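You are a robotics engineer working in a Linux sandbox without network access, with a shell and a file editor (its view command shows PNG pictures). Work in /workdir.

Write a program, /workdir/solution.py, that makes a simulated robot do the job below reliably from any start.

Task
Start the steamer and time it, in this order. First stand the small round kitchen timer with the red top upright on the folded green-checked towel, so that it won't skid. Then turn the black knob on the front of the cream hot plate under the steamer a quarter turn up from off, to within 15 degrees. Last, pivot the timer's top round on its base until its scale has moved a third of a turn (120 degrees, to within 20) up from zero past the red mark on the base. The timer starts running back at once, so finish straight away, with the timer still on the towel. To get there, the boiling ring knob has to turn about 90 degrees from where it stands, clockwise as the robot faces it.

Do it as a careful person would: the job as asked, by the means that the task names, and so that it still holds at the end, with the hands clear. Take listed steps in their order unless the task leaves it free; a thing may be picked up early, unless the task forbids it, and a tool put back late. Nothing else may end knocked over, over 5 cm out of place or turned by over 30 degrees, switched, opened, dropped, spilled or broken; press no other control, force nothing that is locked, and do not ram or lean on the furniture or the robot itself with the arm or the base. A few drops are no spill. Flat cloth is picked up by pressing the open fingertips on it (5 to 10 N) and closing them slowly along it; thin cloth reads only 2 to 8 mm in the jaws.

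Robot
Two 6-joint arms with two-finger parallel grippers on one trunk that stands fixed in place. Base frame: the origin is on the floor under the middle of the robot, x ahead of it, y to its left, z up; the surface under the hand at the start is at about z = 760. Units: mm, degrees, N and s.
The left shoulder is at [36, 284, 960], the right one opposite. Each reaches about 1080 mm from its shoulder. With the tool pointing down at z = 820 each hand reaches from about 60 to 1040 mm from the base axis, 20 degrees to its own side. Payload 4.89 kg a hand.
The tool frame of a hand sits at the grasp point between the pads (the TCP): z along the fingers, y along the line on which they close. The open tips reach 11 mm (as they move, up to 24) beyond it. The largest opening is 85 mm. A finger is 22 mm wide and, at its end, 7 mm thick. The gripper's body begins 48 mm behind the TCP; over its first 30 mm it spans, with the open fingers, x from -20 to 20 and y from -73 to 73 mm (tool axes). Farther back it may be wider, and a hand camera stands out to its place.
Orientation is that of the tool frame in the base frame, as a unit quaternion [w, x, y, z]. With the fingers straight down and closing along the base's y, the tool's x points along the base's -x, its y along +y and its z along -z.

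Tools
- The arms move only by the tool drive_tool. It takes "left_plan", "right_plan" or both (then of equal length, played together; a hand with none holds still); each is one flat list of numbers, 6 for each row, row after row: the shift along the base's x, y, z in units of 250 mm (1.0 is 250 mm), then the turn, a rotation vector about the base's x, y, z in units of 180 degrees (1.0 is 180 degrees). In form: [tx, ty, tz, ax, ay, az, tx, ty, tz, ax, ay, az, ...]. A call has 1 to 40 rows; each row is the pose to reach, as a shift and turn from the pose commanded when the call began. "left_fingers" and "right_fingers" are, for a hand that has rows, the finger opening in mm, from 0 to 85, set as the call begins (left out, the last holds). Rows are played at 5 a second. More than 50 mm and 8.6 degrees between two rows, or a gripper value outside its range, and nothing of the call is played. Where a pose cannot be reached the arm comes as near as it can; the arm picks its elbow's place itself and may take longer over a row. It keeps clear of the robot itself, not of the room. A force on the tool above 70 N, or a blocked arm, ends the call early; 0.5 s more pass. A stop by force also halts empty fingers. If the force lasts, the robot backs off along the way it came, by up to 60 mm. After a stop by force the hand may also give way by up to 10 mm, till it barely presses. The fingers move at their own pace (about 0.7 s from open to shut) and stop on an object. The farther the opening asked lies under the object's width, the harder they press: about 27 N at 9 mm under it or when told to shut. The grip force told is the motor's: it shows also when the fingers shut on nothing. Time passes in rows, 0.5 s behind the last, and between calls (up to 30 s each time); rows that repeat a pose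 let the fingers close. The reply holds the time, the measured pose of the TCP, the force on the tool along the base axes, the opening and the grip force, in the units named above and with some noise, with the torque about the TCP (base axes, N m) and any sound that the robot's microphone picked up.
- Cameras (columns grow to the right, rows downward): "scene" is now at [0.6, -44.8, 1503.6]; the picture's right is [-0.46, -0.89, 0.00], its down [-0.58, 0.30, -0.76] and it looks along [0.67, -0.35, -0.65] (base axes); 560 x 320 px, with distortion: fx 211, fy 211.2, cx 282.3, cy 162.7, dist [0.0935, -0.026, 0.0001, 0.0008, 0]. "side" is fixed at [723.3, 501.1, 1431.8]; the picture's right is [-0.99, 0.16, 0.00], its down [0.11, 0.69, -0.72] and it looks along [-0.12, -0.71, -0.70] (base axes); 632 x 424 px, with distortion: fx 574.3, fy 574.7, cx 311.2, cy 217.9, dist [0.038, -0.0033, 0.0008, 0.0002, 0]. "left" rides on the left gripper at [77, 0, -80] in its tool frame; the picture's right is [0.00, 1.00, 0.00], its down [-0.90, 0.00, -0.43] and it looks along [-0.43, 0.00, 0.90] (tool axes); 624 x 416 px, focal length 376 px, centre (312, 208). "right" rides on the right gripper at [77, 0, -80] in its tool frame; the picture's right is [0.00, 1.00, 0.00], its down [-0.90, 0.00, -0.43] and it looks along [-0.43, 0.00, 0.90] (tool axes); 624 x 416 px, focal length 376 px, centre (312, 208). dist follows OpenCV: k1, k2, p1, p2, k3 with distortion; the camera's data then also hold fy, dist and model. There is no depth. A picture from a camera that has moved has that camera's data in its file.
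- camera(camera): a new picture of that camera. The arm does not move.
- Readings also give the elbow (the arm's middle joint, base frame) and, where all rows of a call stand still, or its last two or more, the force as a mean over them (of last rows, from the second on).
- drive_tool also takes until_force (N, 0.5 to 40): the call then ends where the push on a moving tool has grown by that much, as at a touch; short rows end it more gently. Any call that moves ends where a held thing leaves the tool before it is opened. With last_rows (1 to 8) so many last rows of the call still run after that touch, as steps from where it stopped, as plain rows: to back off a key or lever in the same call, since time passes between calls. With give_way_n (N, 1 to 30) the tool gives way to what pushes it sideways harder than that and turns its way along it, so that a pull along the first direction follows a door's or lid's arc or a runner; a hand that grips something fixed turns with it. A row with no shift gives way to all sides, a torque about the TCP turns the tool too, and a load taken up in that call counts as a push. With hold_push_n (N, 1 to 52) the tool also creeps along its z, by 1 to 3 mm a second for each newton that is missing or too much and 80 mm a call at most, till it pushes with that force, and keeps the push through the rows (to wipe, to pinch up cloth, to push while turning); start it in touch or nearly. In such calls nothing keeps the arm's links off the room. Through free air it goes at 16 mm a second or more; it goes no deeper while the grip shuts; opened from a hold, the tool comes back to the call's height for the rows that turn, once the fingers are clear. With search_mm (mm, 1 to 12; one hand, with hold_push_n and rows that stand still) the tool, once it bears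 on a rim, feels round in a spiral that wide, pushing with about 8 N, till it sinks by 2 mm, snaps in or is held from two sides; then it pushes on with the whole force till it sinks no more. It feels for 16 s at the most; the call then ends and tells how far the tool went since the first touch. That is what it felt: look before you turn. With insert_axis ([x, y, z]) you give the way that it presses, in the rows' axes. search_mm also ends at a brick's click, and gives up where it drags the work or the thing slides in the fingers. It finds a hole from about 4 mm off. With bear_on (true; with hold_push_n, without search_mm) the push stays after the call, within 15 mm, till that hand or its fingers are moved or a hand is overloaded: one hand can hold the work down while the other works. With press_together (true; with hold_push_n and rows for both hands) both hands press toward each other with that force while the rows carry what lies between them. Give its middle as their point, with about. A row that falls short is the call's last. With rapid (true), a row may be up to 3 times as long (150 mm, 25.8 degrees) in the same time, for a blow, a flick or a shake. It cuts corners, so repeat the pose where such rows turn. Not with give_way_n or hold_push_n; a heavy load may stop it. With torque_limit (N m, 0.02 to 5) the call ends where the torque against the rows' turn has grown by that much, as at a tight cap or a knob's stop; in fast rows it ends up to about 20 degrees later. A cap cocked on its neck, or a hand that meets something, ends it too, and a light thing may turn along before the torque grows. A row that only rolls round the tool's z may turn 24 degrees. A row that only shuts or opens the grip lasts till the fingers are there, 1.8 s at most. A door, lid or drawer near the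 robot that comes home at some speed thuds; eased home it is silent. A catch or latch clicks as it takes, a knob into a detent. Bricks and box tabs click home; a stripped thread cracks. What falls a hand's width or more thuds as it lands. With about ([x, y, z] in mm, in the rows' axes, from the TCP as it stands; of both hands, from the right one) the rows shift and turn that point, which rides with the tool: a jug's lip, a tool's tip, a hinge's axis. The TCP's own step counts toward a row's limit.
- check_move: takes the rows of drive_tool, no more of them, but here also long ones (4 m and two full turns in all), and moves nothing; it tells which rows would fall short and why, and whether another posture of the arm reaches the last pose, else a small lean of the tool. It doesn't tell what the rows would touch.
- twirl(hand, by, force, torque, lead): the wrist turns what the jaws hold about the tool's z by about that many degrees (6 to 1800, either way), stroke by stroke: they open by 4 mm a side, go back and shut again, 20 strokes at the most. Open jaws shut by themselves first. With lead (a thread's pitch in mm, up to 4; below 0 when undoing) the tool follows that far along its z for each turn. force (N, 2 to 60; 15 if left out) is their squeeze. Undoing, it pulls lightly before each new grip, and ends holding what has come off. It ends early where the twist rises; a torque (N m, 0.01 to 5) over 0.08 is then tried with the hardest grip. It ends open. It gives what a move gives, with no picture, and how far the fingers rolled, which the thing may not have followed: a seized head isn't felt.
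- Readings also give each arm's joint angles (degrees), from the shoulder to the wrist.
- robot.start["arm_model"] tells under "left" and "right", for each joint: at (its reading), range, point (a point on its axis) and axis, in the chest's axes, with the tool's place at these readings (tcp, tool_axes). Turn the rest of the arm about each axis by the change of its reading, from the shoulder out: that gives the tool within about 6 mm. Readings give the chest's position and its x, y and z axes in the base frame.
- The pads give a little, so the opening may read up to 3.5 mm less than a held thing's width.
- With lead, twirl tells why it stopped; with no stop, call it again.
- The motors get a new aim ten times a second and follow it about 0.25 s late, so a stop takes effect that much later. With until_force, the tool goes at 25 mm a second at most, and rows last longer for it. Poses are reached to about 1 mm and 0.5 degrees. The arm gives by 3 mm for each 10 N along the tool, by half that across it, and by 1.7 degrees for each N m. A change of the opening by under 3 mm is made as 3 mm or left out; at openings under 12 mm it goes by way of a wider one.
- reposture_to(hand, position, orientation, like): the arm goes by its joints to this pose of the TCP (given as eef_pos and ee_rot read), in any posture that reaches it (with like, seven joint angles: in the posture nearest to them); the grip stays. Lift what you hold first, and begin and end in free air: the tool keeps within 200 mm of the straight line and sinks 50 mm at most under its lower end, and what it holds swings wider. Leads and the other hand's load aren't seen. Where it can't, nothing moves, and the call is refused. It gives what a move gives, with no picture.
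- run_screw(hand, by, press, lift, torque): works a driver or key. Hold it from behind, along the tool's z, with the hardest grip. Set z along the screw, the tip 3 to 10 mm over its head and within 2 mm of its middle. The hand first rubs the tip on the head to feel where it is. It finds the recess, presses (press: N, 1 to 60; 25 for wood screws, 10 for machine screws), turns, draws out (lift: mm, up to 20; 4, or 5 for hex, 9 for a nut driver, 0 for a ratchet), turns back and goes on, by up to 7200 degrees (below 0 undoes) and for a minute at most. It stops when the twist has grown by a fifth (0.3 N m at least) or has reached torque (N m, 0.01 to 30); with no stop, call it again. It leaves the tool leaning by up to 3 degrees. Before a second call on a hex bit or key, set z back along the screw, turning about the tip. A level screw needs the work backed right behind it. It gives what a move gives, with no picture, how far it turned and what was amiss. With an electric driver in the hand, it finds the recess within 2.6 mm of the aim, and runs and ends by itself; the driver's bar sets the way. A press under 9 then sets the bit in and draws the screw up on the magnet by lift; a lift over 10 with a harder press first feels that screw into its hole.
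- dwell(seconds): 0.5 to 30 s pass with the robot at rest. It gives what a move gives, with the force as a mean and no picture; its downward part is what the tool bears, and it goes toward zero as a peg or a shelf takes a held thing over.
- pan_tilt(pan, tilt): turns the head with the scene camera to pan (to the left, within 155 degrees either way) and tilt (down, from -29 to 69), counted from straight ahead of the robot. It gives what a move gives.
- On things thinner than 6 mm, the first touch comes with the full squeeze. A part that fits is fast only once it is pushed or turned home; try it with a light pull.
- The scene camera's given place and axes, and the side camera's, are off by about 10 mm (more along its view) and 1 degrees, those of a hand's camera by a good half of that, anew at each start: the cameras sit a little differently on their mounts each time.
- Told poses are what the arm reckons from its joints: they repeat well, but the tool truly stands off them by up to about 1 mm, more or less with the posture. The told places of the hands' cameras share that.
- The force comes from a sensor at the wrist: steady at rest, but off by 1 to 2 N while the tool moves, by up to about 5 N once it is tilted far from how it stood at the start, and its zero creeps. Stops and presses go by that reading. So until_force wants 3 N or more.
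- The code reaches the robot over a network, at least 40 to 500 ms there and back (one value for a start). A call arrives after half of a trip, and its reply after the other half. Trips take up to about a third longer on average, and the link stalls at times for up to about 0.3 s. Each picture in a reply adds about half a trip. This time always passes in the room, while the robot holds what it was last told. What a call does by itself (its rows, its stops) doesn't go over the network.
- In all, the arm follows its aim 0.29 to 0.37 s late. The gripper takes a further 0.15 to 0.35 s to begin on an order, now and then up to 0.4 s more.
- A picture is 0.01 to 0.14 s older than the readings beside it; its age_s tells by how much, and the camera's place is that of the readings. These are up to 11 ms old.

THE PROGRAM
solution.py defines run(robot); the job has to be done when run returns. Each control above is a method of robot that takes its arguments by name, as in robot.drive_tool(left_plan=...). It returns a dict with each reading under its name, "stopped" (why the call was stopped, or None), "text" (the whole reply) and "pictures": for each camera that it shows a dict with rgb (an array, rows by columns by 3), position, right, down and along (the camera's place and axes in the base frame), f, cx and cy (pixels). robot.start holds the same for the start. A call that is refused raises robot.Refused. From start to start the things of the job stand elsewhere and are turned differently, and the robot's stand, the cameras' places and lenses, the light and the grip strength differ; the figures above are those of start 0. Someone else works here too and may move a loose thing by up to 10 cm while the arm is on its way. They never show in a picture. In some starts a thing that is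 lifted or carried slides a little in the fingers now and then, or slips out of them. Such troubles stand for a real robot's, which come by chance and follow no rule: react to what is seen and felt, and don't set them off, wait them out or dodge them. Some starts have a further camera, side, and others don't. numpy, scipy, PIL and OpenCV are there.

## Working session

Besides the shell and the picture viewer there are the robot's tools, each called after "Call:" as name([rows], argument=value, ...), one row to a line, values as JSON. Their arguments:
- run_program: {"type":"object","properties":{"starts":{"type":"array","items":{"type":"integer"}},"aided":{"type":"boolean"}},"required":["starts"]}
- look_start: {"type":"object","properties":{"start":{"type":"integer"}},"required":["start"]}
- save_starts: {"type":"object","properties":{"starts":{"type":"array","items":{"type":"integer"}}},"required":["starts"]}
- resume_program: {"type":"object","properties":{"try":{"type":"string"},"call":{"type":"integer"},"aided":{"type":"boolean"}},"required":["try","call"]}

Start 0 reads:
t: 0.0
left_eef_pos: [522.2, 203.6, 1013.8]
left_ee_rot: [0.0, 0.0, 1.0, 0.0]
left_wrist_force: [0.0, 0.0, 0.0]
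left_torque: [0.0, 0.0, 0.0]
left_width: 85.3
left_gripper_force: 0.1
left_joint angles: [9.8, 3.0, 0.0, 106.2, 109.2, 90.0, 9.8]
left_elbow: [81.0, 408.9, 1384.2]
right_eef_pos: [627.2, -279.5, 1049.5]
right_ee_rot: [0.0, 0.0, 1.0, 0.0]
right_wrist_force: [0.0, 0.0, 0.0]
right_torque: [0.0, 0.0, 0.0]
right_width: 85.3
right_gripper_force: 0.0
right_joint angles: [0.7, 11.7, 0.0, 90.8, 102.5, 90.0, 0.7]
right_elbow: [146.1, -412.2, 1376.0]
chest position: [-0.2, 0.0, 960.1]
chest axes: [[1.0, -0.0002, 0.0], [0.0002, 1.0, 0.0], [0.0, 0.0, 1.0]]
head pan, tilt: [-27.4, 40.9]
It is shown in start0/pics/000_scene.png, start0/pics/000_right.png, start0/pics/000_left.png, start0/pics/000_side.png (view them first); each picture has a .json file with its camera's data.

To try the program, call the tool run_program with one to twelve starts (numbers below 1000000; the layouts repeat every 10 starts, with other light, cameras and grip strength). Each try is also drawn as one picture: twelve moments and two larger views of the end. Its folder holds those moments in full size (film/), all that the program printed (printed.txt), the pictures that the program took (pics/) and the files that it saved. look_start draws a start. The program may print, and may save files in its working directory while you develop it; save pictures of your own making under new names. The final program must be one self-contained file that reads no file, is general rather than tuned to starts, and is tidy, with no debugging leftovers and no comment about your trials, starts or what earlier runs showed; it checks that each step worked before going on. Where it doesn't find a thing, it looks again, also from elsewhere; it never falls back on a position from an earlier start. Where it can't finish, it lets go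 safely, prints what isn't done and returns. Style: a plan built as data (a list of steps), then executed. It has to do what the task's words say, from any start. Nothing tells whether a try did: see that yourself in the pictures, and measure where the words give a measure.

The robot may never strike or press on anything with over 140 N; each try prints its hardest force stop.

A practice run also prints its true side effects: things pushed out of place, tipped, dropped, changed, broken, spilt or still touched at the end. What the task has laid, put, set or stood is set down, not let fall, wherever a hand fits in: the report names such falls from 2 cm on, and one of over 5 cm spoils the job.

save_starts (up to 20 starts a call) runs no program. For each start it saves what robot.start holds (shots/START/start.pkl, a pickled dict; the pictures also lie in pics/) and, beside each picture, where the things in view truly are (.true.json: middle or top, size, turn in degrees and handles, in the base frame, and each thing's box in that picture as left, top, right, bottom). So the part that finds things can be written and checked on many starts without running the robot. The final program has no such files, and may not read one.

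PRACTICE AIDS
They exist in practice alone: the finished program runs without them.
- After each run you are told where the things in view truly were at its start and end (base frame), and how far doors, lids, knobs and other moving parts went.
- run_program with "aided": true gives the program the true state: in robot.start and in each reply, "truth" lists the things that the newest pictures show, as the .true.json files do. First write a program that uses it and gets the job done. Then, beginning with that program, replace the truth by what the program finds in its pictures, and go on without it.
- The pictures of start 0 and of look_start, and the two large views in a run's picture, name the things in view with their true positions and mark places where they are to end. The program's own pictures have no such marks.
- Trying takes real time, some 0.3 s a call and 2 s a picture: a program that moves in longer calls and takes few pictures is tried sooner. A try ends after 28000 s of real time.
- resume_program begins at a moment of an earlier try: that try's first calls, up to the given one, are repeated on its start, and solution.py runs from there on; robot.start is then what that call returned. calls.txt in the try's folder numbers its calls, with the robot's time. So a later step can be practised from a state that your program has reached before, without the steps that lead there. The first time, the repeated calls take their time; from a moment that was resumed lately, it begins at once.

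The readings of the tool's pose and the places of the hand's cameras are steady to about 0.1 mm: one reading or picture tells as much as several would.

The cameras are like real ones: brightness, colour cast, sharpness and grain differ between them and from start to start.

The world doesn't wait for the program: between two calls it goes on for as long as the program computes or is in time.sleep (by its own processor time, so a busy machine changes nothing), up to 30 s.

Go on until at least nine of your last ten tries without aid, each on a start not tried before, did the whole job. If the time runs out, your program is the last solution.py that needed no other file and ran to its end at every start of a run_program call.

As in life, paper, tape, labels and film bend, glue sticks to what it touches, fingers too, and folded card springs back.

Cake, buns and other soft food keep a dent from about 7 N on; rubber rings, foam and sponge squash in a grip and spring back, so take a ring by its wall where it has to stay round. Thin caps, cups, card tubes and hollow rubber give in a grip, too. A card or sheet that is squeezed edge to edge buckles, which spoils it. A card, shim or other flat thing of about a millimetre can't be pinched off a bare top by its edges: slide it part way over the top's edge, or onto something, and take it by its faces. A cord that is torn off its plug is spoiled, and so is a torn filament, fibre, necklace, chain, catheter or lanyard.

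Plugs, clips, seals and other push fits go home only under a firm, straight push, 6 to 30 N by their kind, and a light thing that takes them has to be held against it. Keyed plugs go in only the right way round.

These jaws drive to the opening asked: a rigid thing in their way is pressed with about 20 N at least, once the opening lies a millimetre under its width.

```bash
cd /workdir; ls -laR . | head -50; cat start0/pics/*.json; nproc; free -g; python3 -c "import sys,cv2,numpy,scipy;print(sys.version,cv2.__version__,numpy.__version__,scipy.__version__)"; pip list 2>/dev/null
```

```text
.:
total 16
drwxr-xr-x  4 agent agent 4096 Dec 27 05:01 .
drwxr-xr-x 22 root  root  4096 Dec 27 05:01 ..
drwxr-xr-x  2 agent agent 4096 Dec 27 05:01 pics
drwxr-xr-x  3 agent agent 4096 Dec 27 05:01 start0

./pics:
total 8
drwxr-xr-x 2 agent agent 4096 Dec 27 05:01 .
drwxr-xr-x 4 agent agent 4096 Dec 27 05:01 ..

./start0:
total 12
drwxr-xr-x 3 agent agent 4096 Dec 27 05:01 .
drwxr-xr-x 4 agent agent 4096 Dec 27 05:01 ..
drwxr-xr-x 2 agent agent 4096 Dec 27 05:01 pics

./start0/pics:
total 1236
drwxr-xr-x 2 agent agent   4096 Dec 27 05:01 .
drwxr-xr-x 3 agent agent   4096 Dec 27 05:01 ..
-rw-r--r-- 1 agent agent    193 Jan  1  1970 000_left.json
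-rw-r--r-- 1 agent agent 295058 Jan  1  1970 000_left.png
-rw-r--r-- 1 agent agent    193 Jan  1  1970 000_right.json
-rw-r--r-- 1 agent agent 296168 Jan  1  1970 000_right.png
-rw-r--r-- 1 agent agent    270 Jan  1  1970 000_scene.json
-rw-r--r-- 1 agent agent 295136 Jan  1  1970 000_scene.png
-rw-r--r-- 1 agent agent    271 Jan  1  1970 000_side.json
-rw-r--r-- 1 agent agent 340382 Jan  1  1970 000_side.png
{"position": [445.5, 203.7, 1093.6], "right": [0.0001, 1.0, 0.0006], "down": [0.9021, -0.0004, 0.4316], "along": [0.4316, 0.0005, -0.9021], "f": 375.9, "cx": 312.0, "cy": 208.0, "age_s": 0.071}{"position": [550.0, -279.1, 1129.3], "right": [0.0002, 1.0, 0.001], "down": [0.9021, -0.0006, 0.4314], "along": [0.4314, 0.0008, -0.9021], "f": 375.9, "cx": 312.0, "cy": 208.0, "age_s": 0.068}{"position": [0.6, -44.8, 1503.6], "right": [-0.4598, -0.888, 0.0], "down": [-0.5814, 0.301, -0.7559], "along": [0.6713, -0.3476, -0.6547], "f": 211.0, "cx": 282.3, "cy": 162.7, "fy": 211.2, "dist": [0.0935, -0.026, 0.0001, 0.0008, 0], "model": "radial", "age_s": 0.091}{"position": [723.3, 501.1, 1431.8], "right": [-0.987, 0.1605, 0.0], "down": [0.1118, 0.6876, -0.7174], "along": [-0.1151, -0.7081, -0.6967], "f": 574.3, "cx": 311.2, "cy": 217.9, "fy": 574.7, "dist": [0.038, -0.0033, 0.0008, 0.0002, 0], "model": "radial", "age_s": 0.07}2
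               total        used        free      shared  buff/cache   available
Mem:               3           0           3           0           0           3
Swap:              0           0           0
3.13.15 (main, Aug  5 2026, 12:25:43) [GCC 15.3.0] 4.12.0 2.3.5 1.16.1
```

View /workdir/start0/pics/000_scene.png

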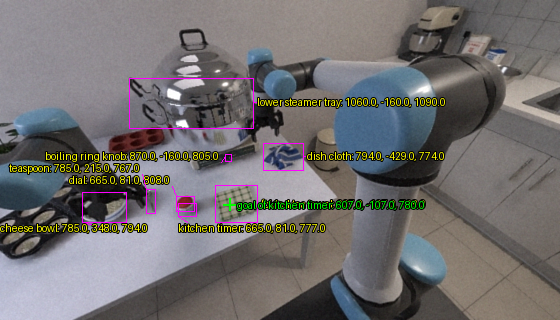

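View /workdir/start0/pics/000_right.png

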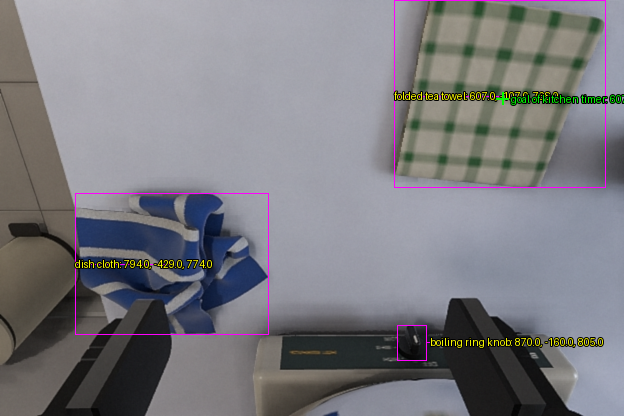

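View /workdir/start0/pics/000_left.png

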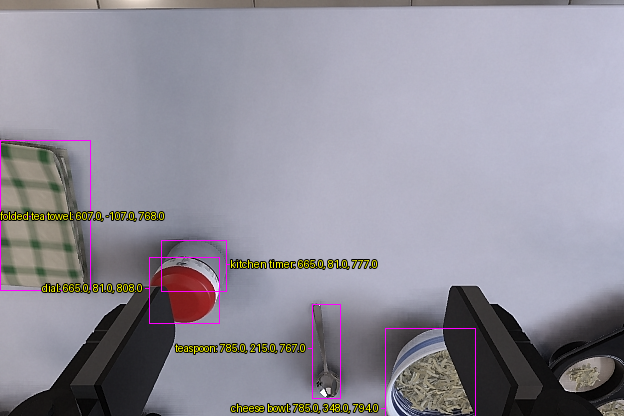

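View /workdir/start0/pics/000_side.png

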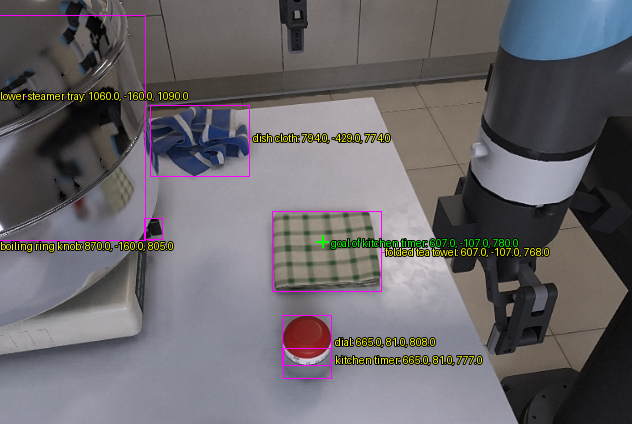

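Call:
save_starts(starts=[0,1,2,3,4,5,6,7,8,9,10,11,12,13,14,15,16,17,18,19])

```text
shots/0: start.pkl, pics/000_scene.true.json, pics/000_right.true.json, pics/000_left.true.json, pics/000_side.true.json
shots/1: start.pkl, pics/000_scene.true.json, pics/000_right.true.json, pics/000_left.true.json, pics/000_side.true.json
shots/2: start.pkl, pics/000_scene.true.json, pics/000_right.true.json, pics/000_left.true.json, pics/000_side.true.json
shots/3: start.pkl, pics/000_scene.true.json, pics/000_right.true.json, pics/000_left.true.json, pics/000_side.true.json
shots/4: start.pkl, pics/000_scene.true.json, pics/000_right.true.json, pics/000_left.true.json, pics/000_side.true.json
shots/5: start.pkl, pics/000_scene.true.json, pics/000_right.true.json, pics/000_left.true.json, pics/000_side.true.json
shots/6: start.pkl, pics/000_scene.true.json, pics/000_right.true.json, pics/000_left.true.json, pics/000_side.true.json
shots/7: start.pkl, pics/000_scene.true.json, pics/000_right.true.json, pics/000_left.true.json, pics/000_side.true.json
shots/8: start.pkl, pics/000_scene.true.json, pics/000_right.true.json, pics/000_left.true.json, pics/000_side.true.json
shots/9: start.pkl, pics/000_scene.true.json, pics/000_right.true.json, pics/000_left.true.json, pics/000_side.true.json
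shots/10: start.pkl, pics/000_scene.true.json, pics/000_right.true.json, pics/000_left.true.json, pics/000_side.true.json
shots/11: start.pkl, pics/000_scene.true.json, pics/000_right.true.json, pics/000_left.true.json, pics/000_side.true.json
shots/12: start.pkl, pics/000_scene.true.json, pics/000_right.true.json, pics/000_left.true.json, pics/000_side.true.json
shots/13: start.pkl, pics/000_scene.true.json, pics/000_right.true.json, pics/000_left.true.json, pics/000_side.true.json
shots/14: start.pkl, pics/000_scene.true.json, pics/000_right.true.json, pics/000_left.true.json, pics/000_side.true.json
shots/15: start.pkl, pics/000_scene.true.json, pics/000_right.true.json, pics/000_left.true.json, pics/000_side.true.json
shots/16: start.pkl, pics/000_scene.true.json, pics/000_right.true.json, pics/000_left.true.json, pics/000_side.true.json
shots/17: start.pkl, pics/000_scene.true.json, pics/000_right.true.json, pics/000_left.true.json, pics/000_side.true.json
shots/18: start.pkl, pics/000_scene.true.json, pics/000_right.true.json, pics/000_left.true.json, pics/000_side.true.json
shots/19: start.pkl, pics/000_scene.true.json, pics/000_right.true.json, pics/000_left.true.json, pics/000_side.true.json
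```

```bash
cd /workdir; ls -R shots/0 shots/1; cat shots/0/pics/000_scene.true.json; echo; python3 -c "
import pickle
d=pickle.load(open('shots/0/start.pkl','rb'))
for k,v in d.items():
    if k=='pictures':
        for c,p in v.items(): print(c,{a:(b if a!='rgb' else b.shape) for a,b in p.items()})
    else: print(k,':',v)
"
```

```text
shots/0:
pics
start.pkl

shots/0/pics:
000_left.json
000_left.png
000_left.true.json
000_right.json
000_right.png
000_right.true.json
000_scene.json
000_scene.png
000_scene.true.json
000_side.json
000_side.png
000_side.true.json

shots/1:
pics
start.pkl

shots/1/pics:
000_left.json
000_left.png
000_left.true.json
000_right.json
000_right.png
000_right.true.json
000_scene.json
000_scene.png
000_scene.true.json
000_side.json
000_side.png
000_side.true.json
{"time_s": 0.0, "things": [{"name": "kitchen timer", "centre": [665.0, 81.0, 777.0], "size": [62.0, 62.0, 34.0], "yaw": 26.0, "tilt": 0, "foot_top_z": [760.0, 794.0], "box": [178, 203, 196, 216]}, {"name": "folded tea towel", "centre": [607.0, -107.0, 768.0], "size": [158.0, 164.0, 17.0], "yaw": -96.0, "tilt": 0, "foot_top_z": [759.0, 777.0], "box": [215, 185, 257, 222]}, {"name": "boiling ring knob", "centre": [870.0, -160.0, 805.0], "handles": [[863.0, -160.0, 805.0]], "moves": "turns", "axis": [1.0, 0.0, 0.0], "pivot": [879.0, -160.0, 805.0], "now": 0.0, "shut_open": [0.0, 165.0], "box": [225, 154, 231, 161]}, {"name": "dial", "centre": [665.0, 81.0, 808.0], "moves": "turns", "axis": [0.0, 0.0, -1.0], "pivot": [665.0, 81.0, 799.0], "now": 0.0, "shut_open": [0.0, 355.0], "box": [176, 196, 194, 211]}, {"name": "dish cloth", "centre": [794.0, -429.0, 774.0], "corners": [[891.0, -489.0, 764.0], [808.0, -326.0, 762.0], [703.0, -381.0, 761.0], [718.0, -528.0, 762.0]], "top_z": 814.0, "own_corners":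 [[708.0, -464.0, 761.0], [808.0, -326.0, 762.0], [894.0, -397.0, 761.0], [718.0, -528.0, 762.0]], "lies_open": 0.33, "box": [263, 143, 303, 170]}, {"name": "cheese bowl", "centre": [785.0, 348.0, 794.0], "size": [143.0, 141.0, 67.0], "yaw": -50.0, "tilt": 0, "foot_top_z": [760.0, 827.0], "box": [82, 192, 126, 222]}, {"name": "teaspoon", "centre": [785.0, 215.0, 767.0], "size": [140.0, 29.0, 14.0], "yaw": 7.0, "tilt": 0, "foot_top_z": [760.0, 774.0], "handles": [[766.0, 212.0, 767.0]], "box": [146, 189, 155, 213]}, {"name": "lower steamer tray", "centre": [1060.0, -160.0, 1090.0], "size": [579.0, 453.0, 180.0], "yaw": -90.0, "tilt": 0, "foot_top_z": [1000.0, 1180.0], "handles": [[1060.0, -439.0, 1170.0], [1060.0, 119.0, 1170.0]], "box": [129, 78, 253, 128]}]}
stopped : None
text : t: 0.0
left_eef_pos: [522.2, 203.6, 1013.8]
left_ee_rot: [0.0, 0.0, 1.0, 0.0]
left_wrist_force: [0.0, 0.0, 0.0]
left_torque: [0.0, 0.0, 0.0]
left_width: 85.3
left_gripper_force: 0.1
left_joint angles: [9.8, 3.0, 0.0, 106.2, 109.2, 90.0, 9.8]
left_elbow: [81.0, 408.9, 1384.2]
right_eef_pos: [627.2, -279.5, 1049.5]
right_ee_rot: [0.0, 0.0, 1.0, 0.0]
right_wrist_force: [0.0, 0.0, 0.0]
right_torque: [0.0, 0.0, 0.0]
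right_width: 85.3
right_gripper_force: 0.0
right_joint angles: [0.7, 11.7, 0.0, 90.8, 102.5, 90.0, 0.7]
right_elbow: [146.1, -412.2, 1376.0]
chest position: [-0.2, 0.0, 960.1]
chest axes: [[1.0, -0.0002, 0.0], [0.0002, 1.0, 0.0], [0.0, 0.0, 1.0]]
head pan, tilt: [-27.4, 40.9]
t : 0.0
left_eef_pos : [522.2, 203.6, 1013.8]
left_ee_rot : [0.0, 0.0, 1.0, 0.0]
left_wrist_force : [0.0, 0.0, 0.0]
left_torque : [0.0, 0.0, 0.0]
left_width : 85.3
left_gripper_force : 0.1
left_joint angles : [9.8, 3.0, 0.0, 106.2, 109.2, 90.0, 9.8]
left_elbow : [81.0, 408.9, 1384.2]
right_eef_pos : [627.2, -279.5, 1049.5]
right_ee_rot : [0.0, 0.0, 1.0, 0.0]
right_wrist_force : [0.0, 0.0, 0.0]
right_torque : [0.0, 0.0, 0.0]
right_width : 85.3
right_gripper_force : 0.0
right_joint angles : [0.7, 11.7, 0.0, 90.8, 102.5, 90.0, 0.7]
right_elbow : [146.1, -412.2, 1376.0]
chest position : [-0.2, 0.0, 960.1]
chest axes : [[1.0, -0.0002, 0.0], [0.0002, 1.0, 0.0], [0.0, 0.0, 1.0]]
head pan, tilt : [-27.4, 40.9]
scene {'position': array([ 6.0000e-01, -4.4800e+01,  1.5036e+03]), 'right': array([-0.4598, -0.888 ,  0.    ]), 'down': array([-0.5814,  0.301 , -0.7559]), 'along': array([ 0.6713, -0.3476, -0.6547]), 'f': 211.0, 'cx': 282.3, 'cy': 162.7, 'fy': 211.2, 'dist': array([ 0.0935, -0.026 ,  0.0001,  0.0008,  0.    ]), 'model': 'radial', 'age_s': 0.091, 'rgb': (320, 560, 3)}
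right {'position': array([ 550. , -279.1, 1129.3]), 'right': array([2.e-04, 1.e+00, 1.e-03]), 'down': array([ 9.021e-01, -6.000e-04,  4.314e-01]), 'along': array([ 4.314e-01,  8.000e-04, -9.021e-01]), 'f': 375.9, 'cx': 312.0, 'cy': 208.0, 'age_s': 0.068, 'rgb': (416, 624, 3)}
left {'position': array([ 445.5,  203.7, 1093.6]), 'right': array([1.e-04, 1.e+00, 6.e-04]), 'down': array([ 9.021e-01, -4.000e-04,  4.316e-01]), 'along': array([ 4.316e-01,  5.000e-04, -9.021e-01]), 'f': 375.9, 'cx': 312.0, 'cy': 208.0, 'age_s': 0.071, 'rgb': (416, 624, 3)}
side {'position': array([ 723.3,  501.1, 1431.8]), 'right': array([-0.987 ,  0.1605,  0.    ]), 'down': array([ 0.1118,  0.6876, -0.7174]), 'along': array([-0.1151, -0.7081, -0.6967]), 'f': 574.3, 'cx': 311.2, 'cy': 217.9, 'fy': 574.7, 'dist': array([ 0.038 , -0.0033,  0.0008,  0.0002,  0.    ]), 'model': 'radial', 'age_s': 0.07, 'rgb': (424, 632, 3)}
arm_model : {'left': {'at': [9.83, 2.98, 0.0, 106.19, 109.18, 90.0, 9.84], 'range': [[-170.0, 170.0], [-95.0, 112.0], [0.0, 0.0], [2.0, 164.0], [-66.0, 273.0], [-170.0, 170.0], [-175.0, 175.0]], 'point': [[60.0, 420.0, 0.0], [36.4, 284.0, 0.0], [36.4, 284.0, 0.0], [80.6, 409.3, 424.4], [445.4, 346.1, 295.7], [423.7, 221.0, 295.7], [522.3, 203.9, 195.7]], 'axis': [[0.0, 0.0, -1.0], [0.1708, 0.9853, 0.0], [0.0, 0.0, 0.0], [0.1708, 0.9853, 0.0], [-0.1708, -0.9853, 0.0], [0.9853, -0.1708, 0.0002], [-0.0002, 0.0, 1.0]], 'slides': [False, False, False, False, False, False, False], 'tcp': [522.3, 203.9, 53.7], 'tool_axes': [[-1.0, -0.0001, -0.0002], [-0.0001, 1.0, 0.0], [0.0002, 0.0, -1.0]]}, 'right': {'at': [0.69, 11.7, 0.0, 90.8, 102.51, 89.99, 0.67], 'range': [[-170.0, 170.0], [-95.0, 112.0], [0.0, 0.0], [2.0, 164.0], [-66.0, 273.0], [-170.0, 170.0], [-175.0, 175.0]], 'point': [[60.0,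 -420.0, 0.0], [58.3, -282.0, 0.0], [58.3, -282.0, 0.0], [146.1, -412.0, 416.2], [528.8, -407.4, 331.4], [527.3, -280.4, 331.4], [627.3, -279.2, 231.4]], 'axis': [[0.0, 0.0, 1.0], [-0.012, 0.9999, 0.0], [0.0, 0.0, 0.0], [-0.012, 0.9999, 0.0], [0.012, -0.9999, 0.0], [-0.9999, -0.012, -0.0003], [0.0003, 0.0003, -1.0]], 'slides': [False, False, False, False, False, False, False], 'tcp': [627.3, -279.1, 89.3], 'tool_axes': [[-1.0, -0.0002, -0.0003], [-0.0002, 1.0, 0.0003], [0.0003, 0.0003, -1.0]]}}
```

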